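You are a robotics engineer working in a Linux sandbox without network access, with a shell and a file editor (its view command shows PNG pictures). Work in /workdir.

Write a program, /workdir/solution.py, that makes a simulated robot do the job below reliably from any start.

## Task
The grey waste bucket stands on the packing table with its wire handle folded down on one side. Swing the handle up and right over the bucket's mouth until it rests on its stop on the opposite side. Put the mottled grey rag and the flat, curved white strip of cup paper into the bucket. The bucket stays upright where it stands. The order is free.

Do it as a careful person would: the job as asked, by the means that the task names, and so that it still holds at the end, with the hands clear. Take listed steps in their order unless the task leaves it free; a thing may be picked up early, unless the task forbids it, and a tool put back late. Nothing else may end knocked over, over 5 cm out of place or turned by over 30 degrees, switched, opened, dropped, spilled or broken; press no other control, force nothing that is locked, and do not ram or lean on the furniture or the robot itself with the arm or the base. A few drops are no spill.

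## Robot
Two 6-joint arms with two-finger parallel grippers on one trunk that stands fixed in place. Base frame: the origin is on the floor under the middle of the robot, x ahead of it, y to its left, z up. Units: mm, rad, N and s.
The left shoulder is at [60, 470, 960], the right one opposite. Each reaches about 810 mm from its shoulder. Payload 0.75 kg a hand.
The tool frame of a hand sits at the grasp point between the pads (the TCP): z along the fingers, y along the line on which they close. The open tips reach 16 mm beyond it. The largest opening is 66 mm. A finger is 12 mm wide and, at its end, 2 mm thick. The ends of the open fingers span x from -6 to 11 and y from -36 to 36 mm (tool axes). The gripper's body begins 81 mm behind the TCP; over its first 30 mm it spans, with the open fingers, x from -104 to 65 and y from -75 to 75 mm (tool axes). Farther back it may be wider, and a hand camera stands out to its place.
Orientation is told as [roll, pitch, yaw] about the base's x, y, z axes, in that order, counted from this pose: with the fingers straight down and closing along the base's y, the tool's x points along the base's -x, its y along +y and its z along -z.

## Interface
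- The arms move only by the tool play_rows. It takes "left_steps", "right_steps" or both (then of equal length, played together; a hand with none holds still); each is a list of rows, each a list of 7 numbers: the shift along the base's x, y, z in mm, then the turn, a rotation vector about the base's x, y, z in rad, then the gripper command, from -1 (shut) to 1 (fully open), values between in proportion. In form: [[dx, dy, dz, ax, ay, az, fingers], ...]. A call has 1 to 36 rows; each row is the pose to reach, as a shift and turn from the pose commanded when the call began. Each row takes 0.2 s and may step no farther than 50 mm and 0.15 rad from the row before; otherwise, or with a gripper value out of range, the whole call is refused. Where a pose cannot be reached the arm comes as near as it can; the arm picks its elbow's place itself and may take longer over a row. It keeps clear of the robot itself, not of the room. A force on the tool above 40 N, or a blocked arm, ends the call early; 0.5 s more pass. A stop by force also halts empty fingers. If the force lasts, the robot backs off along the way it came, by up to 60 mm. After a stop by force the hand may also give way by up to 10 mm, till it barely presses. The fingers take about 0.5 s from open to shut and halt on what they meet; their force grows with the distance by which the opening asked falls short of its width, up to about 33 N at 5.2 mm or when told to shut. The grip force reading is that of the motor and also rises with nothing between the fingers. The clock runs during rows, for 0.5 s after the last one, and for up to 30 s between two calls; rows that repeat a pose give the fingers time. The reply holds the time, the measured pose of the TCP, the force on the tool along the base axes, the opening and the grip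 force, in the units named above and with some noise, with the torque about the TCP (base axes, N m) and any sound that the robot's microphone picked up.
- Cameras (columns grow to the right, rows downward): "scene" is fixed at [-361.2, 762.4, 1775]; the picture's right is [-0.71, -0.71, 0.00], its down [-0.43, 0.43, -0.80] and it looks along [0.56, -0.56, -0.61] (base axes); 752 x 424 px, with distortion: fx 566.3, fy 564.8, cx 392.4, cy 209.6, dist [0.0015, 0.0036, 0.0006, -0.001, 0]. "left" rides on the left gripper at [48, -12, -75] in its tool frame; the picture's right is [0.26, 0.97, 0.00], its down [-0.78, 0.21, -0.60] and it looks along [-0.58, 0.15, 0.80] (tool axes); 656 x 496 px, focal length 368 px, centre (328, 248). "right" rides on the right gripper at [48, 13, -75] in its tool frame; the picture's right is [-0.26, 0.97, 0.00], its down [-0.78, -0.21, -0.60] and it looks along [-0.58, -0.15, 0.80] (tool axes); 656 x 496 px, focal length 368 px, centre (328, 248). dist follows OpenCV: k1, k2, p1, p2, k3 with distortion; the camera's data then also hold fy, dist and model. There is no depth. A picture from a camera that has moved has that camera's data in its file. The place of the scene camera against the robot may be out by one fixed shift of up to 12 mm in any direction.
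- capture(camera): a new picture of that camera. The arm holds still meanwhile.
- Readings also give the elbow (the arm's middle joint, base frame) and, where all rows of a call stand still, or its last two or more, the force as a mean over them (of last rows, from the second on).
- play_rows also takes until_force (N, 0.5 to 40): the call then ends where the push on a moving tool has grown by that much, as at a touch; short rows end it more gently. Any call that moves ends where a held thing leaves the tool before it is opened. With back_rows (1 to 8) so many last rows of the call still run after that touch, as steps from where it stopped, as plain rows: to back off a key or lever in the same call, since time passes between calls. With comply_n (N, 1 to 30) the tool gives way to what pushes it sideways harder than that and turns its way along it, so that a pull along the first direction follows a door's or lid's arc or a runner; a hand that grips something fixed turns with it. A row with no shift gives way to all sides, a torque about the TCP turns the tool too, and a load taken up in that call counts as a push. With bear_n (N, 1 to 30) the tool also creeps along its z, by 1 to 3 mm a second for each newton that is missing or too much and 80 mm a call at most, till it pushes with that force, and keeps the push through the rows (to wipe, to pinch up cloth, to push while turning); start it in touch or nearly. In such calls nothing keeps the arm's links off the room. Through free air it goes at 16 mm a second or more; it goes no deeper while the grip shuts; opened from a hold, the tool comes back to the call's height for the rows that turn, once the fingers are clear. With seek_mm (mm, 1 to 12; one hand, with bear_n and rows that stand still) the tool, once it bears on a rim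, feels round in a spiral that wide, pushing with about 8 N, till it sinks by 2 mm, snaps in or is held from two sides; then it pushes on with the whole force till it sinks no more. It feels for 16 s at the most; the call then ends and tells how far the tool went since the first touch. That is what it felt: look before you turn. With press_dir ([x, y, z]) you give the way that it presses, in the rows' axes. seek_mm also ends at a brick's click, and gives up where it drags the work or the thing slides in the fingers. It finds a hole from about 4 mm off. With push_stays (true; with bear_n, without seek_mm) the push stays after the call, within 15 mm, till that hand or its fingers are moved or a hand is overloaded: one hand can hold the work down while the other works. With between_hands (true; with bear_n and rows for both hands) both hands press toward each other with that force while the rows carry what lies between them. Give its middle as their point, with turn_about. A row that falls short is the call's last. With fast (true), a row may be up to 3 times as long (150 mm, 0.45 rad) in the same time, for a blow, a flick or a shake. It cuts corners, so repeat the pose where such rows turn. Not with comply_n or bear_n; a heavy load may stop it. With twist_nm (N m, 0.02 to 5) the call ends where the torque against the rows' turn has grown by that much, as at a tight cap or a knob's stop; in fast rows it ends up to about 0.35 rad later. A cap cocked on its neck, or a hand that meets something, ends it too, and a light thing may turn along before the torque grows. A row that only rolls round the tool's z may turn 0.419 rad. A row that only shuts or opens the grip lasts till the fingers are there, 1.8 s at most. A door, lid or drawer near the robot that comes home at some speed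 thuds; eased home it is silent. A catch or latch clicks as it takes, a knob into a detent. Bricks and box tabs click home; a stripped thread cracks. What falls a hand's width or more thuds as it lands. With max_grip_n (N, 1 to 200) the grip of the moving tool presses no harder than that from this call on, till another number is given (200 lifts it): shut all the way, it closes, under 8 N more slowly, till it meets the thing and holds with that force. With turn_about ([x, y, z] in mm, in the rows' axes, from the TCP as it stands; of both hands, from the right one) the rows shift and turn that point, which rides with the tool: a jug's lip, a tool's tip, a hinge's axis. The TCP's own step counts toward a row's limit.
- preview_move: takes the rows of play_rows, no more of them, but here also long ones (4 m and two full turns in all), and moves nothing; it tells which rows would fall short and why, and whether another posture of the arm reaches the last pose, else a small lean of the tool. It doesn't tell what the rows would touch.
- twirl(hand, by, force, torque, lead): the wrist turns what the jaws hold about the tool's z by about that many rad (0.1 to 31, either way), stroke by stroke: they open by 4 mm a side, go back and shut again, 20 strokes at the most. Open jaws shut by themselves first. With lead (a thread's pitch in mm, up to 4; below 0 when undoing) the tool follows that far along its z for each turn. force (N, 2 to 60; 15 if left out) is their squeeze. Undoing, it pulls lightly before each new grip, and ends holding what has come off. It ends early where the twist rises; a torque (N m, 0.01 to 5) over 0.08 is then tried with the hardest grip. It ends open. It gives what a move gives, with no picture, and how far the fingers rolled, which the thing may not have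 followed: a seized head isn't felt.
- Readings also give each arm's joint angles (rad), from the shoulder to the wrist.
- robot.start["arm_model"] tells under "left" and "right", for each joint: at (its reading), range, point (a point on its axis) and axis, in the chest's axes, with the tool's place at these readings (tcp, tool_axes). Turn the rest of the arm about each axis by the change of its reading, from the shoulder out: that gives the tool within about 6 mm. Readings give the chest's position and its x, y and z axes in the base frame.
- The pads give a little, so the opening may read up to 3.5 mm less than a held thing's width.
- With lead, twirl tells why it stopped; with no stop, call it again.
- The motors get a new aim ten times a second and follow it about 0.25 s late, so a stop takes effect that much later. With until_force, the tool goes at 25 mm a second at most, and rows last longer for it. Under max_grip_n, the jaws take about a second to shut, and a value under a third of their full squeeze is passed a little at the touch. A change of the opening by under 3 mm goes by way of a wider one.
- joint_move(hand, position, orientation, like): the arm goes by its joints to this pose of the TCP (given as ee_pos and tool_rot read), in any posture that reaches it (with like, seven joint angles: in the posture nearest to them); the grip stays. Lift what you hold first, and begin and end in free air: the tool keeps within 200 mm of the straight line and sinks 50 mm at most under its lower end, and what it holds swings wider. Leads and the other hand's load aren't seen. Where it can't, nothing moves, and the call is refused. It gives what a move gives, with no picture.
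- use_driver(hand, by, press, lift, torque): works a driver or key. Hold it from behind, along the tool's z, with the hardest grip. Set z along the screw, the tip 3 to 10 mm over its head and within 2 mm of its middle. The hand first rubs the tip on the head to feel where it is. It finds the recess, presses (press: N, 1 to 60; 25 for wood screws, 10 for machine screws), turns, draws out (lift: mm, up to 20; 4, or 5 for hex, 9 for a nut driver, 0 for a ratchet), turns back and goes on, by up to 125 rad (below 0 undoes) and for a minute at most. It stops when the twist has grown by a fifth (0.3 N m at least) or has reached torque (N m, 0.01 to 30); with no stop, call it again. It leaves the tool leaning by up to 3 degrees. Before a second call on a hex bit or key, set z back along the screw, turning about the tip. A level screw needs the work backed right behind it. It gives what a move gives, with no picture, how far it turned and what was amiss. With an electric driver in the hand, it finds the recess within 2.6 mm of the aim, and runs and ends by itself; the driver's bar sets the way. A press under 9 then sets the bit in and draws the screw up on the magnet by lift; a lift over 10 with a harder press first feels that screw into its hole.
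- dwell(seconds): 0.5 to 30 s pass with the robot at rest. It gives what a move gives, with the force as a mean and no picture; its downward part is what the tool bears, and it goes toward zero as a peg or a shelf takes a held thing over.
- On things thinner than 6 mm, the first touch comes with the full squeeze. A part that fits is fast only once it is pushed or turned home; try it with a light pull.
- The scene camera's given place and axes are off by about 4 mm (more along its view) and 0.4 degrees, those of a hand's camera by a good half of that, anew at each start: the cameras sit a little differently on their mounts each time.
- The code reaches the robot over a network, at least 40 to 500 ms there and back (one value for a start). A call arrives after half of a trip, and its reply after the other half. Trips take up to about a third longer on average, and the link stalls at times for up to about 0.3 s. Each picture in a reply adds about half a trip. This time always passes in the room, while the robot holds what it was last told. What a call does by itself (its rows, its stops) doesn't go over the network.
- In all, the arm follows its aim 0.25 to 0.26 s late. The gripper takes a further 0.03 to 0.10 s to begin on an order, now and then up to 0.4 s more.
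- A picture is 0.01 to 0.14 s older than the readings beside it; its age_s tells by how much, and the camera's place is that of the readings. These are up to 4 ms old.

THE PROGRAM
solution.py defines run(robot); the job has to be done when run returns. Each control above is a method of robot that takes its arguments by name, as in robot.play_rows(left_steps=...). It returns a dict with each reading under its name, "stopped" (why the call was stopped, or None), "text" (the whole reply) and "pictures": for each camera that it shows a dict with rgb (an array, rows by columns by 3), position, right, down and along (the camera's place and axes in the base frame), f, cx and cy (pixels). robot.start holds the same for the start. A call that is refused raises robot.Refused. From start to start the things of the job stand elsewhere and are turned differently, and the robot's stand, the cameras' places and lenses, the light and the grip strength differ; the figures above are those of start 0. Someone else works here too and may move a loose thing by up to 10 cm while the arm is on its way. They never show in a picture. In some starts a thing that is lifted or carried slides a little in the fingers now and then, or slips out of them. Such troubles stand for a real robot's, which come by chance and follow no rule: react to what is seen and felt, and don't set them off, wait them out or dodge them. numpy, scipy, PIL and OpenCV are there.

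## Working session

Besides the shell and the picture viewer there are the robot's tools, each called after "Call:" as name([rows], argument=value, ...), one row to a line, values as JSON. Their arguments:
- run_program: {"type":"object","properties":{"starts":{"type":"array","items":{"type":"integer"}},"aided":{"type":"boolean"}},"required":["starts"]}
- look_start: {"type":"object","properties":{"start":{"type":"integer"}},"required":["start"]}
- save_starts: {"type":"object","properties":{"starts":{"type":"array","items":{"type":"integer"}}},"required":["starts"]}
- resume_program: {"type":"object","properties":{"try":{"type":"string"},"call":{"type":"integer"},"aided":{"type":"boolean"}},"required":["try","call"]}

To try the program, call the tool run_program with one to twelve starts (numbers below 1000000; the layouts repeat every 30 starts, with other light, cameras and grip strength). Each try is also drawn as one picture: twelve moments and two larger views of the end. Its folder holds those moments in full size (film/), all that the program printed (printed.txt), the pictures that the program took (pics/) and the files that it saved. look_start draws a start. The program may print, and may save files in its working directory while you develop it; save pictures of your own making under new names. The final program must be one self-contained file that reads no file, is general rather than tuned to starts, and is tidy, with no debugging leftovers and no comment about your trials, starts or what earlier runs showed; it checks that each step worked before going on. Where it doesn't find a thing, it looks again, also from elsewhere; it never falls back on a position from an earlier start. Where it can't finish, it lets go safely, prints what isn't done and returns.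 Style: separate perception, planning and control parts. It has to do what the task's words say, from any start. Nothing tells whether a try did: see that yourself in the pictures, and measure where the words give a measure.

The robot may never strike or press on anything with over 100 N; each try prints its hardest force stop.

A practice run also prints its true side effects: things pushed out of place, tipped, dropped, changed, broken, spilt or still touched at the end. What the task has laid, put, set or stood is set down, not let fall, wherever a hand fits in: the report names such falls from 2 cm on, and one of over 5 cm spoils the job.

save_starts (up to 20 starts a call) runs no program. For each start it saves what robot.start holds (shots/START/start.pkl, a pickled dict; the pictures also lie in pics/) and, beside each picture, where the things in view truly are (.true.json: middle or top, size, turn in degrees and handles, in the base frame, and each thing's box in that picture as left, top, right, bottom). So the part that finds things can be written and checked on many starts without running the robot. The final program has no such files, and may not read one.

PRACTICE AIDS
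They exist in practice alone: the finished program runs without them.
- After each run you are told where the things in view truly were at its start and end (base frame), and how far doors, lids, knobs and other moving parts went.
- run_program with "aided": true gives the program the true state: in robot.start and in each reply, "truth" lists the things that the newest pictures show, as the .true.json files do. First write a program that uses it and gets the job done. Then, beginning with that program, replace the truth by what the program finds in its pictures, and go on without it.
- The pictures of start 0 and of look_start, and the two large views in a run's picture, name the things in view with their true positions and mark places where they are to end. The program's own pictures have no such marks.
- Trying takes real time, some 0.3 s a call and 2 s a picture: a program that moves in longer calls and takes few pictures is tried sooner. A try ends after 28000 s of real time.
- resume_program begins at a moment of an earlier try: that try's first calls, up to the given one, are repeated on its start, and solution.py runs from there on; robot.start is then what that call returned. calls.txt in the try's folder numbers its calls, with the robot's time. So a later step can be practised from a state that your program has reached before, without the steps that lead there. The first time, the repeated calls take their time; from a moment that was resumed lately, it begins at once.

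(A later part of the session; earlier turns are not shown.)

Call:
run_program(starts=[320,321,322,323,324,325,326,327,328,329])

```text
start 320: the program ran to its end; ended at 195 s after 104 calls; force stops 0; side effects: none; picture: runs/026_start320/film.png
truly, at the start (base frame, mm): waste bucket handle middle [306.0, -27.0, 988.0], turned to 93.0 degrees (shut 93.0, open -93.0); cotton rag middle [310.0, -270.0, 753.0], its own corners [[229.0, -219.0, 751.0], [257.0, -357.0, 751.0], [388.0, -318.0, 756.0], [361.0, -184.0, 752.0]], 93% lying open; waste bucket middle [435.0, 3.0, 883.0], turned -77.0 degrees; paper cup blank middle [330.0, 250.0, 750.0], its own corners [[267.0, 285.0, 750.0], [334.0, 178.0, 750.0], [389.0, 188.0, 750.0], [300.0, 330.0, 750.0]], 100% lying open; top cup middle [480.0, -420.0, 876.0], turned -90.0 degrees; top cup middle [475.0, -330.0, 876.0], turned -23.0 degrees; counted cup stack middle [480.0, -420.0, 823.0], turned -90.0 degrees; counted cup stack middle [475.0, -330.0, 823.0], turned -23.0 degrees; top cup middle [580.0, -415.0, 876.0], turned 111.0 degrees; top cup middle [485.0, -240.0, 876.0], turned 44.0 degrees; top cup middle [575.0, -320.0, 876.0], turned 178.0 degrees; counted cup stack middle [580.0, -415.0, 823.0], turned 111.0 degrees; cup scale tare button middle [464.0, 365.0, 769.0], slid to -0.0 (shut 0.0, open 2.0); counted cup stack middle [485.0, -240.0, 823.0], turned 44.0 degrees
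truly, at the end (base frame, mm): waste bucket handle middle [568.0, 29.0, 989.0], turned to -93.0 degrees (shut 93.0, open -93.0); cotton rag middle [464.0, 3.0, 765.0], its own corners [[428.0, -25.0, 755.0], [526.0, 7.0, 755.0], [524.0, 50.0, 759.0], [387.0, 20.0, 761.0]], 50% lying open; waste bucket middle [438.0, 2.0, 883.0], turned -78.0 degrees; paper cup blank middle [435.0, -1.0, 784.0], its own corners [[487.0, -36.0, 808.0], [441.0, 67.0, 774.0], [389.0, 64.0, 754.0], [459.0, -79.0, 795.0]], 87% lying open; top cup middle [480.0, -420.0, 876.0], turned -90.0 degrees; top cup middle [475.0, -330.0, 876.0], turned -23.0 degrees; counted cup stack middle [480.0, -420.0, 823.0], turned -90.0 degrees; counted cup stack middle [475.0, -330.0, 823.0], turned -23.0 degrees; top cup middle [580.0, -415.0, 876.0], turned 111.0 degrees; top cup middle [485.0, -240.0, 876.0], turned 44.0 degrees; top cup middle [575.0, -320.0, 876.0], turned 178.0 degrees; counted cup stack middle [580.0, -415.0, 823.0], turned 111.0 degrees; counted cup stack middle [485.0, -240.0, 823.0], turned 44.0 degrees; cup scale tare button middle [464.0, 365.0, 769.0], slid to -0.0 (shut 0.0, open 2.0); counted cup stack middle [575.0, -320.0, 823.0], turned 178.0 degrees
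truly, parts that move: waste bucket handle turns from 93 (shut) to -93 (open) degrees: 93 at the start, -93 to 93 on the way, -93 at the end; cup scale tare button slides from 0 (shut) to 2 (open) mm: -0 at the start, -0 to -0 on the way, -0 at the end; sealer timer dial turns from 0 (shut) to 245 (open) degrees: 105 at the start, 105 to 105 on the way, 105 at the end; sealer arm turns from 24 (shut) to 0 (open) degrees: 24 at the start, 24 to 24 on the way, 24 at the end
Done: swing the handle over.
Done: put the rag into the bucket.
Done: put the paper strip into the bucket.
Done: take the hands away.

start 321: the program ran to its end; ended at 190 s after 105 calls; force stops 1, the hardest at 40 N; side effects: none; picture: runs/026_start321/film.png
truly, at the start (base frame, mm): waste bucket handle middle [543.0, 34.0, 989.0], turned to 93.0 degrees (shut 93.0, open -93.0); cotton rag middle [260.0, -220.0, 753.0], its own corners [[179.0, -169.0, 751.0], [207.0, -307.0, 751.0], [338.0, -268.0, 756.0], [311.0, -134.0, 752.0]], 93% lying open; waste bucket middle [411.0, 50.0, 883.0], turned 83.0 degrees; paper cup blank middle [280.0, 300.0, 750.0], its own corners [[217.0, 335.0, 750.0], [284.0, 228.0, 750.0], [339.0, 238.0, 750.0], [250.0, 380.0, 750.0]], 100% lying open; top cup middle [430.0, -370.0, 876.0], turned -90.0 degrees; top cup middle [425.0, -280.0, 876.0], turned -23.0 degrees; counted cup stack middle [430.0, -370.0, 823.0], turned -90.0 degrees; top cup middle [530.0, -365.0, 876.0], turned 111.0 degrees; counted cup stack middle [425.0, -280.0, 823.0], turned -23.0 degrees; top cup middle [525.0, -270.0, 876.0], turned 178.0 degrees; cup scale tare button middle [414.0, 415.0, 769.0], slid to -0.0 (shut 0.0, open 2.0); counted cup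 stack middle [530.0, -365.0, 823.0], turned 111.0 degrees; top cup middle [435.0, -190.0, 876.0], turned 44.0 degrees; sealer arm middle [585.0, 300.0, 880.0], turned to 24.0 degrees (shut 24.0, open 0.0); sealer timer dial middle [414.0, 314.0, 771.0], turned to 105.0 degrees (shut 0.0, open 245.0); cup scale middle [500.0, 470.0, 759.0], turned -90.0 degrees
truly, at the end (base frame, mm): waste bucket handle middle [278.0, 66.0, 988.0], turned to -93.0 degrees (shut 93.0, open -93.0); cotton rag middle [452.0, 63.0, 772.0], its own corners [[368.0, 72.0, 755.0], [434.0, 77.0, 755.0], [481.0, 18.0, 757.0], [499.0, 95.0, 756.0]], 41% lying open; waste bucket middle [411.0, 50.0, 883.0], turned 83.0 degrees; paper cup blank middle [413.0, 23.0, 778.0], its own corners [[475.0, 43.0, 803.0], [356.0, 56.0, 794.0], [332.0, 23.0, 761.0], [494.0, 6.0, 766.0]], 70% lying open; top cup middle [430.0, -370.0, 876.0], turned -90.0 degrees; top cup middle [425.0, -280.0, 876.0], turned -23.0 degrees; counted cup stack middle [430.0, -370.0, 823.0], turned -90.0 degrees; top cup middle [530.0, -365.0, 876.0], turned 111.0 degrees; counted cup stack middle [425.0, -280.0, 823.0], turned -23.0 degrees; top cup middle [525.0, -270.0, 876.0], turned 178.0 degrees; cup scale tare button middle [414.0, 415.0, 769.0], slid to -0.0 (shut 0.0, open 2.0); counted cup stack middle [530.0, -365.0, 823.0], turned 111.0 degrees; top cup middle [435.0, -190.0, 876.0], turned 44.0 degrees; sealer arm middle [585.0, 300.0, 880.0], turned to 24.0 degrees (shut 24.0, open 0.0); sealer timer dial middle [414.0, 314.0, 771.0], turned to 105.0 degrees (shut 0.0, open 245.0); counted cup stack middle [525.0, -270.0, 823.0], turned 178.0 degrees
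truly, parts that move: waste bucket handle turns from 93 (shut) to -93 (open) degrees: 93 at the start, -93 to 93 on the way, -93 at the end; cup scale tare button slides from 0 (shut) to 2 (open) mm: -0 at the start, -0 to -0 on the way, -0 at the end; sealer arm turns from 24 (shut) to 0 (open) degrees: 24 at the start, 24 to 24 on the way, 24 at the end; sealer timer dial turns from 0 (shut) to 245 (open) degrees: 105 at the start, 105 to 105 on the way, 105 at the end
Done: swing the handle over.
Done: put the rag into the bucket.
Done: put the paper strip into the bucket.
Done: take the hands away.

start 322: the program ran to its end; ended at 219 s after 104 calls; force stops 1, the hardest at 40 N; side effects: none; picture: runs/026_start322/film.png
truly, at the start (base frame, mm): waste bucket handle middle [544.0, 44.0, 989.0], turned to 93.0 degrees (shut 93.0, open -93.0); cotton rag middle [260.0, -220.0, 753.0], its own corners [[179.0, -169.0, 751.0], [207.0, -307.0, 751.0], [338.0, -268.0, 756.0], [311.0, -134.0, 752.0]], 93% lying open; waste bucket middle [413.0, 66.0, 883.0], turned 80.0 degrees; paper cup blank middle [280.0, 300.0, 750.0], its own corners [[217.0, 335.0, 750.0], [284.0, 228.0, 750.0], [339.0, 238.0, 750.0], [250.0, 380.0, 750.0]], 100% lying open; top cup middle [430.0, -370.0, 876.0], turned -90.0 degrees; top cup middle [425.0, -280.0, 876.0], turned -23.0 degrees; counted cup stack middle [430.0, -370.0, 823.0], turned -90.0 degrees; top cup middle [530.0, -365.0, 876.0], turned 111.0 degrees; counted cup stack middle [425.0, -280.0, 823.0], turned -23.0 degrees; top cup middle [525.0, -270.0, 876.0], turned 178.0 degrees; cup scale tare button middle [414.0, 415.0, 769.0], slid to -0.0 (shut 0.0, open 2.0); counted cup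 stack middle [530.0, -365.0, 823.0], turned 111.0 degrees; top cup middle [435.0, -190.0, 876.0], turned 44.0 degrees; sealer timer dial middle [414.0, 314.0, 771.0], turned to 105.0 degrees (shut 0.0, open 245.0); sealer arm middle [585.0, 300.0, 880.0], turned to 24.0 degrees (shut 24.0, open 0.0); counted cup stack middle [525.0, -270.0, 823.0], turned 178.0 degrees
truly, at the end (base frame, mm): waste bucket handle middle [281.0, 88.0, 988.0], turned to -93.0 degrees (shut 93.0, open -93.0); cotton rag middle [454.0, 96.0, 767.0], its own corners [[431.0, 152.0, 755.0], [433.0, 32.0, 755.0], [512.0, 52.0, 770.0], [463.0, 153.0, 757.0]], 40% lying open; waste bucket middle [413.0, 66.0, 883.0], turned 80.0 degrees; paper cup blank middle [403.0, 71.0, 772.0], its own corners [[470.0, 70.0, 789.0], [370.0, 130.0, 762.0], [326.0, 98.0, 754.0], [466.0, 16.0, 779.0]], 92% lying open; top cup middle [430.0, -370.0, 876.0], turned -90.0 degrees; top cup middle [425.0, -280.0, 876.0], turned -23.0 degrees; counted cup stack middle [430.0, -370.0, 823.0], turned -90.0 degrees; top cup middle [530.0, -365.0, 876.0], turned 111.0 degrees; counted cup stack middle [425.0, -280.0, 823.0], turned -23.0 degrees; cup scale tare button middle [414.0, 415.0, 769.0], slid to -0.0 (shut 0.0, open 2.0); top cup middle [525.0, -270.0, 876.0], turned 178.0 degrees; counted cup stack middle [530.0, -365.0, 823.0], turned 111.0 degrees; top cup middle [435.0, -190.0, 876.0], turned 44.0 degrees; sealer timer dial middle [414.0, 314.0, 771.0], turned to 105.0 degrees (shut 0.0, open 245.0); sealer arm middle [585.0, 300.0, 880.0], turned to 24.0 degrees (shut 24.0, open 0.0); cup scale middle [500.0, 470.0, 759.0], turned -90.0 degrees
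truly, parts that move: waste bucket handle turns from 93 (shut) to -93 (open) degrees: 93 at the start, -93 to 93 on the way, -93 at the end; cup scale tare button slides from 0 (shut) to 2 (open) mm: -0 at the start, -0 to -0 on the way, -0 at the end; sealer timer dial turns from 0 (shut) to 245 (open) degrees: 105 at the start, 105 to 105 on the way, 105 at the end; sealer arm turns from 24 (shut) to 0 (open) degrees: 24 at the start, 24 to 24 on the way, 24 at the end
Done: swing the handle over.
Done: put the rag into the bucket.
Done: put the paper strip into the bucket.
Done: take the hands away.

start 323: the program ran to its end; ended at 181 s after 105 calls; force stops 1, the hardest at 40 N; side effects: none; picture: runs/026_start323/film.png
truly, at the start (base frame, mm): waste bucket handle middle [429.0, -121.0, 988.0], turned to 93.0 degrees (shut 93.0, open -93.0); cotton rag middle [260.0, -220.0, 753.0], its own corners [[179.0, -169.0, 751.0], [207.0, -307.0, 751.0], [338.0, -268.0, 756.0], [311.0, -134.0, 752.0]], 93% lying open; waste bucket middle [434.0, 12.0, 883.0], turned -2.0 degrees; paper cup blank middle [280.0, 300.0, 750.0], its own corners [[217.0, 335.0, 750.0], [284.0, 228.0, 750.0], [339.0, 238.0, 750.0], [250.0, 380.0, 750.0]], 100% lying open; top cup middle [430.0, -370.0, 876.0], turned -90.0 degrees; top cup middle [425.0, -280.0, 876.0], turned -23.0 degrees; counted cup stack middle [430.0, -370.0, 823.0], turned -90.0 degrees; top cup middle [530.0, -365.0, 876.0], turned 111.0 degrees; counted cup stack middle [425.0, -280.0, 823.0], turned -23.0 degrees; cup scale tare button middle [414.0, 415.0, 769.0], slid to -0.0 (shut 0.0, open 2.0); top cup middle [525.0, -270.0, 876.0], turned 178.0 degrees; counted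 cup stack middle [530.0, -365.0, 823.0], turned 111.0 degrees; top cup middle [435.0, -190.0, 876.0], turned 44.0 degrees; sealer arm middle [585.0, 300.0, 880.0], turned to 24.0 degrees (shut 24.0, open 0.0); sealer timer dial middle [414.0, 314.0, 771.0], turned to 105.0 degrees (shut 0.0, open 245.0); cup scale middle [500.0, 470.0, 759.0], turned -90.0 degrees
truly, at the end (base frame, mm): waste bucket handle middle [462.0, 154.0, 988.0], turned to -93.0 degrees (shut 93.0, open -93.0); cotton rag middle [484.0, 55.0, 770.0], its own corners [[406.0, 79.0, 755.0], [451.0, 79.0, 755.0], [528.0, 8.0, 755.0], [533.0, 60.0, 755.0]], 39% lying open; waste bucket middle [442.0, 23.0, 883.0], turned -9.0 degrees; paper cup blank middle [443.0, 9.0, 769.0], its own corners [[381.0, 34.0, 755.0], [460.0, -56.0, 755.0], [512.0, -37.0, 762.0], [400.0, 79.0, 780.0]], 90% lying open; top cup middle [430.0, -370.0, 876.0], turned -90.0 degrees; top cup middle [425.0, -280.0, 876.0], turned -23.0 degrees; counted cup stack middle [430.0, -370.0, 823.0], turned -90.0 degrees; top cup middle [530.0, -365.0, 876.0], turned 111.0 degrees; counted cup stack middle [425.0, -280.0, 823.0], turned -23.0 degrees; top cup middle [525.0, -270.0, 876.0], turned 178.0 degrees; cup scale tare button middle [414.0, 415.0, 769.0], slid to -0.0 (shut 0.0, open 2.0); counted cup stack middle [530.0, -365.0, 823.0], turned 111.0 degrees; top cup middle [435.0, -190.0, 876.0], turned 44.0 degrees; sealer arm middle [585.0, 300.0, 880.0], turned to 24.0 degrees (shut 24.0, open 0.0); counted cup stack middle [525.0, -270.0, 823.0], turned 178.0 degrees; cup scale middle [500.0, 470.0, 759.0], turned -90.0 degrees
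truly, parts that move: waste bucket handle turns from 93 (shut) to -93 (open) degrees: 93 at the start, -93 to 93 on the way, -93 at the end; cup scale tare button slides from 0 (shut) to 2 (open) mm: -0 at the start, -0 to -0 on the way, -0 at the end; sealer arm turns from 24 (shut) to 0 (open) degrees: 24 at the start, 24 to 24 on the way, 24 at the end; sealer timer dial turns from 0 (shut) to 245 (open) degrees: 105 at the start, 105 to 105 on the way, 105 at the end; hand wheel turns from 0 (shut) to 360 (open) degrees: 0 at the start, 0 to 0 on the way, 0 at the end
Done: swing the handle over.
Done: put the rag into the bucket.
Done: put the paper strip into the bucket.
Done: take the hands away.

start 324: the program ran to its end; ended at 217 s after 101 calls; force stops 0; side effects: none; picture: runs/026_start324/film.png
truly, at the start (base frame, mm): waste bucket handle middle [529.0, -54.0, 988.0], turned to 93.0 degrees (shut 93.0, open -93.0); cotton rag middle [310.0, -220.0, 753.0], its own corners [[229.0, -169.0, 751.0], [257.0, -307.0, 751.0], [388.0, -268.0, 756.0], [361.0, -134.0, 752.0]], 93% lying open; waste bucket middle [544.0, 78.0, 883.0], turned -6.0 degrees; paper cup blank middle [330.0, 300.0, 750.0], its own corners [[267.0, 335.0, 750.0], [334.0, 228.0, 750.0], [389.0, 238.0, 750.0], [300.0, 380.0, 750.0]], 100% lying open; top cup middle [480.0, -370.0, 876.0], turned -90.0 degrees; top cup middle [475.0, -280.0, 876.0], turned -23.0 degrees; counted cup stack middle [480.0, -370.0, 823.0], turned -90.0 degrees; top cup middle [580.0, -365.0, 876.0], turned 111.0 degrees; counted cup stack middle [475.0, -280.0, 823.0], turned -23.0 degrees; cup scale tare button middle [464.0, 415.0, 769.0], slid to -0.0 (shut 0.0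, open 2.0); top cup middle [485.0, -190.0, 876.0], turned 44.0 degrees; top cup middle [575.0, -270.0, 876.0], turned 178.0 degrees; counted cup stack middle [580.0, -365.0, 823.0], turned 111.0 degrees; sealer timer dial middle [464.0, 314.0, 771.0], turned to 105.0 degrees (shut 0.0, open 245.0)
truly, at the end (base frame, mm): waste bucket handle middle [560.0, 212.0, 988.0], turned to -93.0 degrees (shut 93.0, open -93.0); cotton rag middle [580.0, 55.0, 769.0], its own corners [[523.0, 64.0, 757.0], [558.0, 33.0, 755.0], [640.0, 44.0, 762.0], [646.0, 80.0, 756.0]], 39% lying open; waste bucket middle [547.0, 80.0, 883.0], turned -6.0 degrees; paper cup blank middle [556.0, 87.0, 787.0], its own corners [[614.0, 55.0, 803.0], [557.0, 151.0, 761.0], [502.0, 144.0, 755.0], [583.0, 13.0, 813.0]], 92% lying open; top cup middle [480.0, -370.0, 876.0], turned -90.0 degrees; top cup middle [475.0, -280.0, 876.0], turned -23.0 degrees; counted cup stack middle [480.0, -370.0, 823.0], turned -90.0 degrees; top cup middle [580.0, -365.0, 876.0], turned 111.0 degrees; counted cup stack middle [475.0, -280.0, 823.0], turned -23.0 degrees; cup scale tare button middle [464.0, 415.0, 769.0], slid to -0.0 (shut 0.0, open 2.0); top cup middle [485.0, -190.0, 876.0], turned 44.0 degrees; top cup middle [575.0, -270.0, 876.0], turned 178.0 degrees; counted cup stack middle [580.0, -365.0, 823.0], turned 111.0 degrees
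truly, parts that move: waste bucket handle turns from 93 (shut) to -93 (open) degrees: 93 at the start, -93 to 93 on the way, -93 at the end; cup scale tare button slides from 0 (shut) to 2 (open) mm: -0 at the start, -0 to -0 on the way, -0 at the end; sealer timer dial turns from 0 (shut) to 245 (open) degrees: 105 at the start, 105 to 105 on the way, 105 at the end; sealer arm turns from 24 (shut) to 0 (open) degrees: 24 at the start, 24 to 24 on the way, 24 at the end; hand wheel turns from 0 (shut) to 360 (open) degrees: 0 at the start, 0 to 0 on the way, 0 at the end
Done: swing the handle over.
Done: put the rag into the bucket.
Done: put the paper strip into the bucket.
Done: take the hands away.

start 325: the program ran to its end; ended at 186 s after 106 calls; force stops 1, the hardest at 40 N; side effects: none; picture: runs/026_start325/film.png
truly, at the start (base frame, mm): waste bucket handle middle [337.0, -50.0, 988.0], turned to 93.0 degrees (shut 93.0, open -93.0); cotton rag middle [260.0, -220.0, 753.0], its own corners [[179.0, -169.0, 751.0], [207.0, -307.0, 751.0], [338.0, -268.0, 756.0], [311.0, -134.0, 752.0]], 93% lying open; waste bucket middle [339.0, 83.0, 883.0], turned -1.0 degrees; paper cup blank middle [280.0, 300.0, 750.0], its own corners [[217.0, 335.0, 750.0], [284.0, 228.0, 750.0], [339.0, 238.0, 750.0], [250.0, 380.0, 750.0]], 100% lying open; top cup middle [430.0, -370.0, 876.0], turned -90.0 degrees; top cup middle [425.0, -280.0, 876.0], turned -23.0 degrees; counted cup stack middle [430.0, -370.0, 823.0], turned -90.0 degrees; top cup middle [530.0, -365.0, 876.0], turned 111.0 degrees; counted cup stack middle [425.0, -280.0, 823.0], turned -23.0 degrees; top cup middle [525.0, -270.0, 876.0], turned 178.0 degrees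; cup scale tare button middle [414.0, 415.0, 769.0], slid to -0.0 (shut 0.0, open 2.0); counted cup stack middle [530.0, -365.0, 823.0], turned 111.0 degrees; top cup middle [435.0, -190.0, 876.0], turned 44.0 degrees; sealer arm middle [585.0, 300.0, 880.0], turned to 24.0 degrees (shut 24.0, open 0.0); sealer timer dial middle [414.0, 314.0, 771.0], turned to 105.0 degrees (shut 0.0, open 245.0); counted cup stack middle [525.0, -270.0, 823.0], turned 178.0 degrees
truly, at the end (base frame, mm): waste bucket handle middle [343.0, 219.0, 988.0], turned to -93.0 degrees (shut 93.0, open -93.0); cotton rag middle [356.0, 141.0, 773.0], its own corners [[385.0, 171.0, 756.0], [333.0, 63.0, 755.0], [387.0, 175.0, 766.0], [381.0, 185.0, 824.0]], 34% lying open; waste bucket middle [341.0, 87.0, 883.0], turned -1.0 degrees; paper cup blank middle [347.0, 95.0, 776.0], its own corners [[413.0, 88.0, 760.0], [323.0, 155.0, 795.0], [274.0, 132.0, 785.0], [401.0, 35.0, 755.0]], 94% lying open; top cup middle [430.0, -370.0, 876.0], turned -90.0 degrees; top cup middle [425.0, -280.0, 876.0], turned -23.0 degrees; counted cup stack middle [430.0, -370.0, 823.0], turned -90.0 degrees; top cup middle [530.0, -365.0, 876.0], turned 111.0 degrees; counted cup stack middle [425.0, -280.0, 823.0], turned -23.0 degrees; top cup middle [525.0, -270.0, 876.0], turned 178.0 degrees; cup scale tare button middle [414.0, 415.0, 769.0], slid to -0.0 (shut 0.0, open 2.0); counted cup stack middle [530.0, -365.0, 823.0], turned 111.0 degrees; top cup middle [435.0, -190.0, 876.0], turned 44.0 degrees; sealer timer dial middle [414.0, 314.0, 771.0], turned to 105.0 degrees (shut 0.0, open 245.0); sealer arm middle [585.0, 300.0, 880.0], turned to 24.0 degrees (shut 24.0, open 0.0); counted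 cup stack middle [525.0, -270.0, 823.0], turned 178.0 degrees
truly, parts that move: waste bucket handle turns from 93 (shut) to -93 (open) degrees: 93 at the start, -93 to 93 on the way, -93 at the end; cup scale tare button slides from 0 (shut) to 2 (open) mm: -0 at the start, -0 to -0 on the way, -0 at the end; sealer arm turns from 24 (shut) to 0 (open) degrees: 24 at the start, 24 to 24 on the way, 24 at the end; sealer timer dial turns from 0 (shut) to 245 (open) degrees: 105 at the start, 105 to 105 on the way, 105 at the end
Done: swing the handle over.
Done: put the rag into the bucket.
Done: put the paper strip into the bucket.
Done: take the hands away.

start 326: the program ran to its end; ended at 185 s after 101 calls; force stops 0; side effects: none; picture: runs/026_start326/film.png
truly, at the start (base frame, mm): cotton rag middle [310.0, -220.0, 753.0], its own corners [[229.0, -169.0, 751.0], [257.0, -307.0, 751.0], [388.0, -268.0, 756.0], [361.0, -134.0, 752.0]], 93% lying open; waste bucket middle [535.0, 44.0, 883.0], turned 3.0 degrees; paper cup blank middle [330.0, 300.0, 750.0], its own corners [[267.0, 335.0, 750.0], [334.0, 228.0, 750.0], [389.0, 238.0, 750.0], [300.0, 380.0, 750.0]], 100% lying open; top cup middle [480.0, -370.0, 876.0], turned -90.0 degrees; top cup middle [475.0, -280.0, 876.0], turned -23.0 degrees; counted cup stack middle [480.0, -370.0, 823.0], turned -90.0 degrees; top cup middle [580.0, -365.0, 876.0], turned 111.0 degrees; cup scale tare button middle [464.0, 415.0, 769.0], slid to -0.0 (shut 0.0, open 2.0); top cup middle [575.0, -270.0, 876.0], turned 178.0 degrees; counted cup stack middle [580.0, -365.0, 823.0], turned 111.0 degrees; sealer timer dial middle [464.0, 314.0, 771.0], turned to 105.0 degrees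 (shut 0.0, open 245.0)
truly, at the end (base frame, mm): waste bucket handle middle [532.0, 178.0, 988.0], turned to -93.0 degrees (shut 93.0, open -93.0); cotton rag middle [582.0, 54.0, 770.0], its own corners [[549.0, -6.0, 756.0], [633.0, 66.0, 755.0], [637.0, 22.0, 765.0], [558.0, 123.0, 759.0]], 48% lying open; waste bucket middle [539.0, 46.0, 883.0], turned 3.0 degrees; paper cup blank middle [528.0, 11.0, 771.0], its own corners [[465.0, 34.0, 755.0], [549.0, -53.0, 755.0], [600.0, -33.0, 767.0], [479.0, 78.0, 780.0]], 94% lying open; top cup middle [480.0, -370.0, 876.0], turned -90.0 degrees; top cup middle [475.0, -280.0, 876.0], turned -23.0 degrees; counted cup stack middle [480.0, -370.0, 823.0], turned -90.0 degrees; top cup middle [580.0, -365.0, 876.0], turned 111.0 degrees; counted cup stack middle [475.0, -280.0, 823.0], turned -23.0 degrees; top cup middle [485.0, -190.0, 876.0], turned 44.0 degrees; top cup middle [575.0, -270.0, 876.0], turned 178.0 degrees; counted cup stack middle [580.0, -365.0, 823.0], turned 111.0 degrees; sealer timer dial middle [464.0, 314.0, 771.0], turned to 105.0 degrees (shut 0.0, open 245.0)
truly, parts that move: cup scale tare button slides from 0 (shut) to 2 (open) mm: -0 at the start, -0 to -0 on the way, -0 at the end; sealer timer dial turns from 0 (shut) to 245 (open) degrees: 105 at the start, 105 to 105 on the way, 105 at the end; waste bucket handle turns from 93 (shut) to -93 (open) degrees: 93 at the start, -93 to 93 on the way, -93 at the end; sealer arm turns from 24 (shut) to 0 (open) degrees: 24 at the start, 24 to 24 on the way, 24 at the end; hand wheel turns from 0 (shut) to 360 (open) degrees: 0 at the start, 0 to 0 on the way, 0 at the end
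Done: swing the handle over.
Done: put the rag into the bucket.
Done: put the paper strip into the bucket.
Done: take the hands away.

start 327: the program ran to its end; ended at 180 s after 104 calls; force stops 1, the hardest at 40 N; side effects: none; picture: runs/026_start327/film.png
truly, at the start (base frame, mm): waste bucket handle middle [457.0, -17.0, 988.0], turned to 93.0 degrees (shut 93.0, open -93.0); cotton rag middle [260.0, -120.0, 753.0], its own corners [[179.0, -69.0, 751.0], [207.0, -207.0, 751.0], [338.0, -168.0, 756.0], [311.0, -34.0, 752.0]], 93% lying open; waste bucket middle [460.0, 116.0, 883.0], turned -1.0 degrees; paper cup blank middle [280.0, 400.0, 750.0], its own corners [[217.0, 435.0, 750.0], [284.0, 328.0, 750.0], [339.0, 338.0, 750.0], [250.0, 480.0, 750.0]], 100% lying open; top cup middle [430.0, -270.0, 876.0], turned -90.0 degrees; sealer arm middle [585.0, 400.0, 880.0], turned to 24.0 degrees (shut 24.0, open 0.0); counted cup stack middle [430.0, -270.0, 823.0], turned -90.0 degrees; sealer timer dial middle [414.0, 414.0, 771.0], turned to 105.0 degrees (shut 0.0, open 245.0); cup scale tare button middle [414.0, 515.0, 769.0], slid to -0.0 (shut 0.0, open 2.0); top cup middle [530.0, -265.0, 876.0], turned 111.0 degrees; top cup middle [425.0, -180.0, 876.0], turned -23.0 degrees; counted cup stack middle [530.0, -265.0, 823.0], turned 111.0 degrees
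truly, at the end (base frame, mm): waste bucket handle middle [464.0, 247.0, 988.0], turned to -93.0 degrees (shut 93.0, open -93.0); cotton rag middle [455.0, 144.0, 768.0], its own corners [[423.0, 92.0, 759.0], [518.0, 102.0, 756.0], [438.0, 206.0, 757.0], [428.0, 185.0, 755.0]], 43% lying open; waste bucket middle [460.0, 114.0, 883.0], turned -1.0 degrees; paper cup blank middle [457.0, 116.0, 788.0], its own corners [[404.0, 155.0, 767.0], [474.0, 58.0, 755.0], [520.0, 60.0, 786.0], [416.0, 186.0, 811.0]], 74% lying open; top cup middle [430.0, -270.0, 876.0], turned -90.0 degrees; counted cup stack middle [430.0, -270.0, 823.0], turned -90.0 degrees; top cup middle [530.0, -265.0, 876.0], turned 111.0 degrees; sealer arm middle [585.0, 400.0, 880.0], turned to 24.0 degrees (shut 24.0, open 0.0); sealer timer dial middle [414.0, 414.0, 771.0], turned to 105.0 degrees (shut 0.0, open 245.0); top cup middle [425.0, -180.0, 876.0], turned -23.0 degrees; counted cup stack middle [530.0, -265.0, 823.0], turned 111.0 degrees; counted cup stack middle [425.0, -180.0, 823.0], turned -23.0 degrees
truly, parts that move: waste bucket handle turns from 93 (shut) to -93 (open) degrees: 93 at the start, -93 to 93 on the way, -93 at the end; sealer arm turns from 24 (shut) to 0 (open) degrees: 24 at the start, 24 to 24 on the way, 24 at the end; sealer timer dial turns from 0 (shut) to 245 (open) degrees: 105 at the start, 105 to 105 on the way, 105 at the end; cup scale tare button slides from 0 (shut) to 2 (open) mm: -0 at the start, -0 to -0 on the way, -0 at the end; hand wheel turns from 0 (shut) to 360 (open) degrees: 0 at the start, 0 to 0 on the way, 0 at the end
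Done: swing the handle over.
Done: put the rag into the bucket.
Done: put the paper strip into the bucket.
Done: take the hands away.

start 328: the program ran to its end; ended at 192 s after 104 calls; force stops 0; side effects: none; picture: runs/026_start328/film.png
truly, at the start (base frame, mm): waste bucket handle middle [540.0, 21.0, 989.0], turned to 93.0 degrees (shut 93.0, open -93.0); cotton rag middle [260.0, -220.0, 753.0], its own corners [[179.0, -169.0, 751.0], [207.0, -307.0, 751.0], [338.0, -268.0, 756.0], [311.0, -134.0, 752.0]], 93% lying open; waste bucket middle [414.0, 61.0, 883.0], turned 72.0 degrees; paper cup blank middle [280.0, 300.0, 750.0], its own corners [[217.0, 335.0, 750.0], [284.0, 228.0, 750.0], [339.0, 238.0, 750.0], [250.0, 380.0, 750.0]], 100% lying open; top cup middle [430.0, -370.0, 876.0], turned -90.0 degrees; top cup middle [425.0, -280.0, 876.0], turned -23.0 degrees; counted cup stack middle [430.0, -370.0, 823.0], turned -90.0 degrees; top cup middle [530.0, -365.0, 876.0], turned 111.0 degrees; counted cup stack middle [425.0, -280.0, 823.0], turned -23.0 degrees; top cup middle [525.0, -270.0, 876.0], turned 178.0 degrees; cup scale tare button middle [414.0, 415.0, 769.0], slid to -0.0 (shut 0.0, open 2.0); counted cup stack middle [530.0, -365.0, 823.0], turned 111.0 degrees; top cup middle [435.0, -190.0, 876.0], turned 44.0 degrees; sealer arm middle [585.0, 300.0, 880.0], turned to 24.0 degrees (shut 24.0, open 0.0); sealer timer dial middle [414.0, 314.0, 771.0], turned to 105.0 degrees (shut 0.0, open 245.0); counted cup stack middle [525.0, -270.0, 823.0], turned 178.0 degrees
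truly, at the end (base frame, mm): waste bucket handle middle [286.0, 101.0, 988.0], turned to -93.0 degrees (shut 93.0, open -93.0); cotton rag middle [448.0, 97.0, 770.0], its own corners [[368.0, 97.0, 755.0], [415.0, 119.0, 755.0], [469.0, 56.0, 759.0], [491.0, 117.0, 755.0]], 41% lying open; waste bucket middle [413.0, 61.0, 883.0], turned 73.0 degrees; paper cup blank middle [418.0, 53.0, 774.0], its own corners [[486.0, 43.0, 782.0], [389.0, 112.0, 788.0], [344.0, 92.0, 769.0], [476.0, -4.0, 755.0]], 84% lying open; top cup middle [430.0, -370.0, 876.0], turned -90.0 degrees; top cup middle [425.0, -280.0, 876.0], turned -23.0 degrees; counted cup stack middle [430.0, -370.0, 823.0], turned -90.0 degrees; top cup middle [530.0, -365.0, 876.0], turned 111.0 degrees; counted cup stack middle [425.0, -280.0, 823.0], turned -23.0 degrees; top cup middle [525.0, -270.0, 876.0], turned 178.0 degrees; counted cup stack middle [530.0, -365.0, 823.0], turned 111.0 degrees; top cup middle [435.0, -190.0, 876.0], turned 44.0 degrees; sealer arm middle [585.0, 300.0, 880.0], turned to 24.0 degrees (shut 24.0, open 0.0); sealer timer dial middle [414.0, 314.0, 771.0], turned to 105.0 degrees (shut 0.0, open 245.0); cup scale middle [500.0, 470.0, 759.0], turned -90.0 degrees; counted cup stack middle [525.0, -270.0, 823.0], turned 178.0 degrees
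truly, parts that move: waste bucket handle turns from 93 (shut) to -93 (open) degrees: 93 at the start, -93 to 93 on the way, -93 at the end; cup scale tare button slides from 0 (shut) to 2 (open) mm: -0 at the start, -0 to -0 on the way, -0 at the end; sealer arm turns from 24 (shut) to 0 (open) degrees: 24 at the start, 24 to 24 on the way, 24 at the end; sealer timer dial turns from 0 (shut) to 245 (open) degrees: 105 at the start, 105 to 105 on the way, 105 at the end
Done: swing the handle over.
Done: put the rag into the bucket.
Done: put the paper strip into the bucket.
Done: take the hands away.

start 329: the program ran to its end; ended at 218 s after 116 calls; force stops 0; side effects: none; picture: runs/026_start329/film.png
truly, at the start (base frame, mm): waste bucket handle middle [508.0, -105.0, 988.0], turned to 93.0 degrees (shut 93.0, open -93.0); cotton rag middle [260.0, -270.0, 753.0], its own corners [[179.0, -219.0, 751.0], [207.0, -357.0, 751.0], [338.0, -318.0, 756.0], [311.0, -184.0, 752.0]], 93% lying open; waste bucket middle [476.0, 24.0, 883.0], turned 14.0 degrees; paper cup blank middle [280.0, 250.0, 750.0], its own corners [[217.0, 285.0, 750.0], [284.0, 178.0, 750.0], [339.0, 188.0, 750.0], [250.0, 330.0, 750.0]], 100% lying open; top cup middle [430.0, -420.0, 876.0], turned -90.0 degrees; top cup middle [425.0, -330.0, 876.0], turned -23.0 degrees; counted cup stack middle [430.0, -420.0, 823.0], turned -90.0 degrees; top cup middle [530.0, -415.0, 876.0], turned 111.0 degrees; counted cup stack middle [425.0, -330.0, 823.0], turned -23.0 degrees; top cup middle [435.0, -240.0, 876.0], turned 44.0 degrees; top cup middle [525.0, -320.0, 876.0], turned 178.0 degrees; counted cup stack middle [530.0, -415.0, 823.0], turned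 111.0 degrees; cup scale tare button middle [414.0, 365.0, 769.0], slid to -0.0 (shut 0.0, open 2.0); counted cup stack middle [435.0, -240.0, 823.0], turned 44.0 degrees; counted cup stack middle [525.0, -320.0, 823.0], turned 178.0 degrees; top cup middle [635.0, -405.0, 876.0], turned -115.0 degrees
truly, at the end (base frame, mm): waste bucket handle middle [444.0, 153.0, 988.0], turned to -93.0 degrees (shut 93.0, open -93.0); cotton rag middle [519.0, 68.0, 777.0], its own corners [[534.0, 105.0, 755.0], [495.0, 6.0, 758.0], [541.0, 86.0, 755.0], [500.0, 124.0, 786.0]], 30% lying open; waste bucket middle [476.0, 25.0, 883.0], turned 14.0 degrees; paper cup blank middle [280.0, 250.0, 750.0], its own corners [[217.0, 285.0, 750.0], [284.0, 178.0, 750.0], [339.0, 188.0, 750.0], [250.0, 330.0, 750.0]], 100% lying open; top cup middle [430.0, -420.0, 876.0], turned -90.0 degrees; top cup middle [425.0, -330.0, 876.0], turned -23.0 degrees; counted cup stack middle [430.0, -420.0, 823.0], turned -90.0 degrees; top cup middle [530.0, -415.0, 876.0], turned 111.0 degrees; counted cup stack middle [425.0, -330.0, 823.0], turned -23.0 degrees; top cup middle [435.0, -240.0, 876.0], turned 44.0 degrees; top cup middle [525.0, -320.0, 876.0], turned 178.0 degrees; counted cup stack middle [530.0, -415.0, 823.0], turned 111.0 degrees; cup scale tare button middle [414.0, 365.0, 769.0], slid to -0.0 (shut 0.0, open 2.0); counted cup stack middle [435.0, -240.0, 823.0], turned 44.0 degrees; counted cup stack middle [525.0, -320.0, 823.0], turned 178.0 degrees; top cup middle [635.0, -405.0, 876.0], turned -115.0 degrees
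truly, parts that move: waste bucket handle turns from 93 (shut) to -93 (open) degrees: 93 at the start, -93 to 93 on the way, -93 at the end; cup scale tare button slides from 0 (shut) to 2 (open) mm: -0 at the start, -0 to -0 on the way, -0 at the end; sealer arm turns from 24 (shut) to 0 (open) degrees: 24 at the start, 24 to 24 on the way, 24 at the end; sealer timer dial turns from 0 (shut) to 245 (open) degrees: 105 at the start, 105 to 105 on the way, 105 at the end; hand wheel turns from 0 (shut) to 360 (open) degrees: 0 at the start, 0 to 0 on the way, 0 at the end
Done: swing the handle over.
Done: put the rag into the bucket.
Paper strip: it is no longer where it lay.
NOT DONE: put the paper strip into the bucket (it was not found within reach).
Done: take the hands away.
```

```bash
cd /workdir; ls runs/026_start329 runs/026_start329/pics; cat runs/026_start329/printed.txt; cat runs/026_start329/calls.txt | cut -c1-160 | tail -50
```

```text
runs/026_start329:
calls.txt
film
film.png
pics
printed.txt
solution.py

runs/026_start329/pics:
000_left.json
000_left.png
000_right.json
000_right.png
000_scene.json
000_scene.png
002_left.json
002_left.png
005_left.json
005_left.png
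009_right.json
009_right.png
012_right.json
012_right.png
015_right.json
015_right.png
017_right.json
017_right.png
021_right.json
021_right.png
023_right.json
023_right.png
034_right.json
034_right.png
041_right.json
041_right.png
050_right.json
050_right.png
054_left.json
054_left.png
058_right.json
058_right.png
062_right.json
062_right.png
064_right.json
064_right.png
066_right.json
066_right.png
080_left.json
080_left.png
091_left.json
091_left.png
094_left.json
094_left.png
097_right.json
097_right.png
101_left.json
101_left.png
105_right.json
105_right.png
108_left.json
108_left.png
112_left.json
112_left.png
117_left.json
117_left.png
121_right.json
121_right.png
124_left.json
124_left.png
127_left.json
127_left.png
129_left.json
129_left.png
131_left.json
131_left.png
135_right.json
135_right.png
137_right.json
137_right.png
139_right.json
139_right.png
141_right.json
141_right.png
Done: swing the handle over.
Done: put the rag into the bucket.
Paper strip: it is no longer where it lay.
NOT DONE: put the paper strip into the bucket (it was not found within reach).
Done: take the hands away.
67 130.1 s play_rows
68 134.1 s play_rows
69 136.3 s joint_move
70 138.4 s joint_move
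71 138.7 s capture
72 142.2 s joint_move
73 142.5 s capture
74 145.9 s joint_move
75 148.1 s joint_move
76 148.4 s capture
77 151.4 s joint_move
78 153.9 s joint_move
79 154.2 s capture
80 157.0 s joint_move
81 159.5 s joint_move
82 159.8 s capture
83 162.6 s joint_move
84 164.6 s joint_move
85 164.9 s capture
86 167.4 s joint_move
87 169.6 s joint_move
88 169.9 s capture
89 171.7 s play_rows
90 173.8 s joint_move
91 175.5 s joint_move
92 177.3 s joint_move
93 177.6 s capture
94 181.7 s joint_move
95 184.4 s joint_move
96 184.7 s capture
97 188.6 s joint_move
98 190.9 s joint_move
99 191.2 s capture
100 193.2 s joint_move
101 193.6 s capture
102 196.0 s joint_move
103 196.3 s capture
104 198.7 s joint_move
105 198.9 s capture
106 201.6 s joint_move
107 204.1 s joint_move
108 204.5 s capture
109 206.3 s joint_move
110 206.7 s capture
111 209.9 s joint_move
112 210.2 s capture
113 213.4 s joint_move
114 213.7 s capture
115 215.6 s play_rows
116 218.0 s joint_move
```

```bash
cd /workdir/dev/parts; wc -l *; cat e_job.py
```

```text
  210 a_base.py
  547 b_see.py
  274 c_swing.py
  205 d_arm.py
  320 e_job.py
 1556 total
# ---- the job ----------------------------------------------------------------

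# hang: how far it dangles below the fingers; stray: how far off the bucket's axis it may be let go
Thing = namedtuple("Thing", "name find recheck in_bucket holds hang stray")
RAG = Thing("rag", find_rag, recheck_rag, rag_in_bucket, rag_holds, 140, 70)
PAPER = Thing("paper strip", find_paper, recheck_paper, paper_in_bucket, paper_holds, 70, 35)

# Where the hands' cameras are pointed, in turn, in search of the bucket and of the things on the table.
BUCKET_SPOTS = ((450, 50), (450, -130), (450, 200), (600, 50), (320, 50))
TABLE_SPOTS = ((320, 240), (320, -240), (280, 60), (280, -60), (330, 430), (330, -400), (500, 240), (500, -200))


class Job:
    """The steps of the job. Each looks first, checks its result and tries again after a setback."""

    def __init__(self, robot):
        calibration = Calibration()
        self.arms = {side: Arm(robot, side, calibration) for side in SIDES}
        self.bucket = None
        self.spout = np.pi                       # its bearing in the bucket's frame
        self.handle_touched = False
        self.deeper = 0.0                        # how much farther in the fingertip goes, having missed the wire
        self.last_seen = {}

    def other(self, arm):
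        return self.arms[SIDES[1 - SIDES.index(arm.side)]]

    def use(self, side):
        """This arm, with the other one out of its way."""
        self.other(self.arms[side]).park(self.bucket)
        return self.arms[side]

    def look_down(self, side, spot, distance, tried):
        arm = self.use(side)
        q = plan_look(side, spot, distance, self.bucket, arm.posture(), tried)
        arm.travel(q, self.bucket)
        tried.append(q)
        return arm.look()

    def withdraw(self, arm):
        """Open the hand and draw it back along its fingers until it is in free air."""
        arm.grip(FULL_OPENING)
        for _ in range(5):
            if room_in_air(arm.side, arm.posture(), self.bucket) > 20:
                return
            arm.move(backed(arm.pose(), 40).shifted(8 * Z))

    # ---- the bucket

    def bucket_axes(self):
        return np.eye(3) if self.bucket is None else self.bucket.R

    def note_bucket(self, arm, body):
        """Take the bucket's place from its body's pose in a view from above; gives that pose corrected."""
        body = arm.learn(body)
        self.bucket = Pose(np.array([*body.p[:2], HINGE_Z]), self.bucket_axes())
        note('over', arm.side, body.p, B=self.bucket)
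        return body

    def bucket_views(self, sides):
        """Look down with these arms in turn; yields the arm, its view and the body's pose where it shows."""
        spots = itertools.cycle([np.array([*spot, HINGE_Z]) for spot in BUCKET_SPOTS])
        spot = next(spots) if self.bucket is None else self.bucket.p
        tried = {side: [] for side in SIDES}
        for side in sides:
            try:
                view = self.look_down(side, spot, 440, tried[side])
            except Setback as setback:
                note('no look', setback)
                continue
            body = search_bucket(view, self.bucket_axes())
            if body is not None:
                yield self.arms[side], view, body
            spot = next(spots) if body is None else self.bucket.p

    def find_bucket(self, sides):
        """Look with these arms, and go on until the bucket's spout, and so its hinge line, has been seen."""
        best = 0.3
        for count, (arm, view, body) in enumerate(self.bucket_views(sides + SIDES * 4), 1):
            body, sure = find_spout(view, body)
            if sure > 0.3:
                body, _ = fit_bucket(view, body.spun(np.pi - self.spout), self.spout, doubt(0.008, 2), body.p)
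            body = self.note_bucket(arm, body)
            note('   spout %.2f' % sure)
            if sure > best:
                best, self.bucket = sure, Pose(self.bucket.p, axes_from(Z, body.R[:, 1]))
            if count >= len(sides) and best > 0.3:
                return
        raise Setback("the bucket was not found")

    def sight_bucket(self, arm, spread, swings=(FIRST_STOP, LAST_STOP), touching=False):
        """Bring the bucket's pose up to date from close by; gives the view and the pose in it."""
        view = arm.look()
        pose, sure = fit_bucket(view, self.bucket, self.spout, spread, arm.pose().p, swings)
        if sure < SURE_FIT:
            wider = fit_bucket(view, self.bucket, self.spout, doubt(0.03, 14), arm.pose().p, swings)
            note('   wider %.2f %.2f' % (sure, wider[1]))
            if wider[1] > sure + 0.08:
                pose, sure = wider
        if sure < GOOD_FIT:
            raise Setback("the bucket is not where it was")
        jump = pose.p - self.bucket.p
        self.bucket = pose if touching else arm.learn(pose)
        note('sight', '%.2f' % sure, 'jump', jump, B=self.bucket)
        return view, pose

    # ---- the handle

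    def handle_rests(self, arm, stop, spread):
        """Whether the hand, hovering on that side, sees the handle on that stop."""
        view, pose = self.sight_bucket(arm, spread)
        return handle_shows(view, pose, stop)

    def scoop_handle(self, arm, scoop):
        """Bring the lower fingertip under the wire and lift it past the rim."""
        def creep_to(radius, height, step):
            arm.creep(scoop.tip, self.bucket.place(scoop.spot(radius - self.deeper, height)), step)

        arm.move(self.bucket @ scoop.pose(*CLOSE_BY), 8)
        self.sight_bucket(arm, doubt(0.012, 2.5), [FIRST_STOP])
        arm.move(self.bucket @ scoop.pose(*UNDER_WIRE[0]), 6)
        for station in UNDER_WIRE[1:]:
            creep_to(*station, 4)
            self.sight_bucket(arm, doubt(0.008, 1.5), [FIRST_STOP])
        self.handle_touched = True
        for station in PAST_RIM:
            creep_to(*station, 3)
        view, pose = self.sight_bucket(arm, doubt(0.012, 2.5), [], touching=True)
        if handle_shows(view, pose, FIRST_STOP):
            self.deeper += 1.0
            raise Setback("the finger did not lift the wire")

    def crank_handle(self, arm, swing):
        """Lift the handle, carry it over the mouth and ease it down onto its far stop."""
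        self.scoop_handle(arm, swing.lift)
        for part in np.array_split(CARRY, 4):
            poses, openings = zip(*map(swing.carry, part))
            arm.follow([self.bucket @ pose for pose in poses], openings)
        self.sight_bucket(arm, doubt(0.02, 5), [], touching=True)
        for station in DOWN_TO_STOP:
            arm.creep(swing.land.tip, self.bucket.place(swing.land.spot(*station)))
        arm.move(self.bucket @ swing.land.pose(*HOVER))

    def try_swing(self, arm, swing, q):
        """One attempt at the handle; it may have fallen onto its far stop in the attempt before."""
        arm.travel(q, self.bucket)
        if self.handle_rests(arm, FIRST_STOP, doubt(0.025, 8)):
            self.crank_handle(arm, swing)
        else:
            arm.travel(nearest_posture(arm.side, self.bucket @ swing.land.pose(*HOVER), q), self.bucket)
        if not self.handle_rests(arm, LAST_STOP, doubt(0.015, 4)):
            raise Setback("it is not on its far stop")
        if not self.handle_touched:
            self.bucket, self.spout = self.bucket.spun(np.pi), np.pi - self.spout
            raise Setback("it starts on the other side")

    def swing_handle(self):
        sides = ("left", "left", "right", "right")
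        for _ in range(6):
            self.find_bucket(sides)
            choices = plan_swings(self.bucket)
            if not choices:
                raise Setback("the handle is out of reach")
            side, swing, q = choices[0]
            note('swing', side, swing.hinge, np.degrees([*swing.along, swing.lift.slant, swing.land.slant]))
            arm, sides = self.use(side), (side,)
            try:
                return self.try_swing(arm, swing, q)
            except Setback as setback:
                print(f"Handle: {setback}.")
                self.withdraw(arm)
        raise Setback("every attempt failed")

    # ---- the rag and the paper

    def search_table(self, thing):
        """Look over the table from place after place; yields the thing wherever it shows."""
        spots = [np.array([*spot, TABLE_Z]) for spot in TABLE_SPOTS]
        if thing.name in self.last_seen:
            spots.sort(key=lambda spot: np.linalg.norm(spot - self.last_seen[thing.name]))
        for spot in spots:
            try:
                table = TableMap(self.look_down("left" if spot[1] > 0 else "right", spot, 560, []), self.bucket, spot)
            except Setback as setback:
                note('no look', setback)
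                continue
            found = {other.name: other.find(table) for other in (RAG, PAPER)}
            self.last_seen.update({name: lying.pose.p for name, lying in found.items() if lying})
            if found[thing.name]:
                yield found[thing.name]

    def choose_grasp(self, thing):
        """How the thing lies, the side of the arm for it, its grasp and the posture above that."""
        for lying in self.search_table(thing):
            for side in sorted(SIDES, key=lambda side: np.linalg.norm(SHOULDER[side] - lying.pose.p)):
                plan = plan_pick(side, thing.holds(lying), lying, self.bucket)
                if plan is not None:
                    return lying, side, *plan
            note('no room', lying.pose.p)
        raise Setback("it was not found within reach")

    def pick_up(self, arm, thing, lying, grasp, above):
        """Gives the tool pose in which the thing was grasped."""
        hold = lying.pose.inverse() @ grasp
        note('pick', thing.name, lying.pose.p, grasp.p, grasp.R[:, 2], grasp.R[:, 1])
        arm.travel(above, self.bucket)
        for back in (90, 40, 14):
            pose = thing.recheck(arm.look(), self.bucket, lying, grasp.p)
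            if pose is None:
                raise Setback("it is no longer where it lay")
            lying, grasp = lying._replace(pose=pose), pose @ hold
            arm.move(backed(grasp, back), 15 if back > 20 else 6)
        arm.creep(np.zeros(3), backed(grasp, 5).p)
        arm.pinch()
        note('   pinch', lying.pose.p, grasp.local(arm.pose().p), arm.read('opening'))
        if not arm.holds_something():
            raise Setback("the fingers missed it")
        return arm.pose()

    def carry_over(self, arm, thing):
        """Hold the thing over the bucket's mouth; gives the poses that lead down from there."""
        plan = plan_stow(arm.side, self.bucket, arm.posture(), thing.hang, thing.stray)
        if plan is None:
            raise Setback("the bucket's mouth is out of reach")
        poses, entry = plan
        arm.glide(entry, self.bucket)
        return poses

    def watch_bucket(self, carrier, thing):
        """Let the other hand see, past the carrying one, where the bucket stands now."""
        watcher = self.other(carrier)
        view = watcher.look()
        view.blank(carrier.pose().place(HAND))
        view.blank(carrier.pose().p + box_points((-40, 40), (-40, 40), (-thing.hang, 0), (2, 2, 2)))
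        body = search_bucket(view, self.bucket_axes())
        if body is None:
            raise Setback("the bucket is not where it was")
        self.note_bucket(watcher, body)

    def lay_in(self, arm, thing):
        """Lift the thing, lower it as deep into the bucket as the arm fits, let go and come out."""
        arm.move(backed(arm.pose(), APPROACH), 20)
        pose = arm.pose()
        rise = [pose.shifted(up * Z) for up in np.arange(25, HINGE_Z + RIM_TOP + thing.hang + 40 - pose.p[2], 25)]
        while track(arm.side, rise, arm.posture()) is None:
            rise.pop()
        if rise:
            arm.follow(rise)
        self.carry_over(arm, thing)
        note('   carrying', arm.read('opening'), arm.pose().p, snap=arm)
        self.watch_bucket(arm, thing)
        poses = self.carry_over(arm, thing)
        try:
            arm.move(poses[1])
            for first in range(1, len(poses), 5):
                arm.follow(poses[first:first + 5])
                note('      lower', arm.pose().p - poses[first:first + 5][-1].p)
            note('   deep', poses[-1].p, arm.pose().p, arm.read('opening'), snap=arm)
            arm.grip(FULL_OPENING, 5)
        finally:
            passed = [pose for pose in poses[:0:-1] if pose.p[2] > arm.pose().p[2]]
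            arm.follow(passed + poses[1].line_to(poses[0], 30))

    def put_back(self, arm, grasp, above):
        arm.glide(above, self.bucket)
        arm.move(backed(grasp, 10))

    def fetch(self, thing):
        """One attempt to bring the thing from the table into the bucket."""
        lying, side, grasp, above = self.choose_grasp(thing)
        arm = self.use(side)
        watcher = self.other(arm)
        try:
            watcher.travel(plan_look(watcher.side, self.bucket.p, 500, self.bucket, REST, least_lean=0.63), self.bucket)
            grasp = self.pick_up(arm, thing, lying, grasp, above)
            self.lay_in(arm, thing)
        except Setback as setback:
            print(f"{thing.name.capitalize()}: {setback}.")
            note('   at', arm.pose().p, snap=arm)
            self.last_seen[thing.name] = arm.pose().p
            if arm.holds_something():
                self.put_back(arm, grasp, above)
            self.withdraw(arm)

    def seen_in_bucket(self, thing):
        sides = sorted(SIDES, key=lambda side: np.linalg.norm(SHOULDER[side] - self.bucket.p))
        for arm, view, body in itertools.islice(self.bucket_views(sides * 3), 2):
            self.note_bucket(arm, body)
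            if thing.in_bucket(view, body):
                return True
        return False

    def put_away(self, thing):
        if self.bucket is None:
            raise Setback("the bucket was not found")
        for _ in range(5):
            self.fetch(thing)
            if self.seen_in_bucket(thing):
                return
        raise Setback("every attempt failed")

    def clear_hands(self):
        for arm in self.arms.values():
            if not arm.parked:
                self.withdraw(arm)
                arm.park(self.bucket)


def run(robot):
    job = Job(robot)
    steps = (("swing the handle over", job.swing_handle),
             ("put the rag into the bucket", lambda: job.put_away(RAG)),
             ("put the paper strip into the bucket", lambda: job.put_away(PAPER)),
             ("take the hands away", job.clear_hands))
    for name, step in steps:
        try:
            step()
            print(f"Done: {name}.")
        except Setback as setback:
            print(f"NOT DONE: {name} ({setback}).")
```

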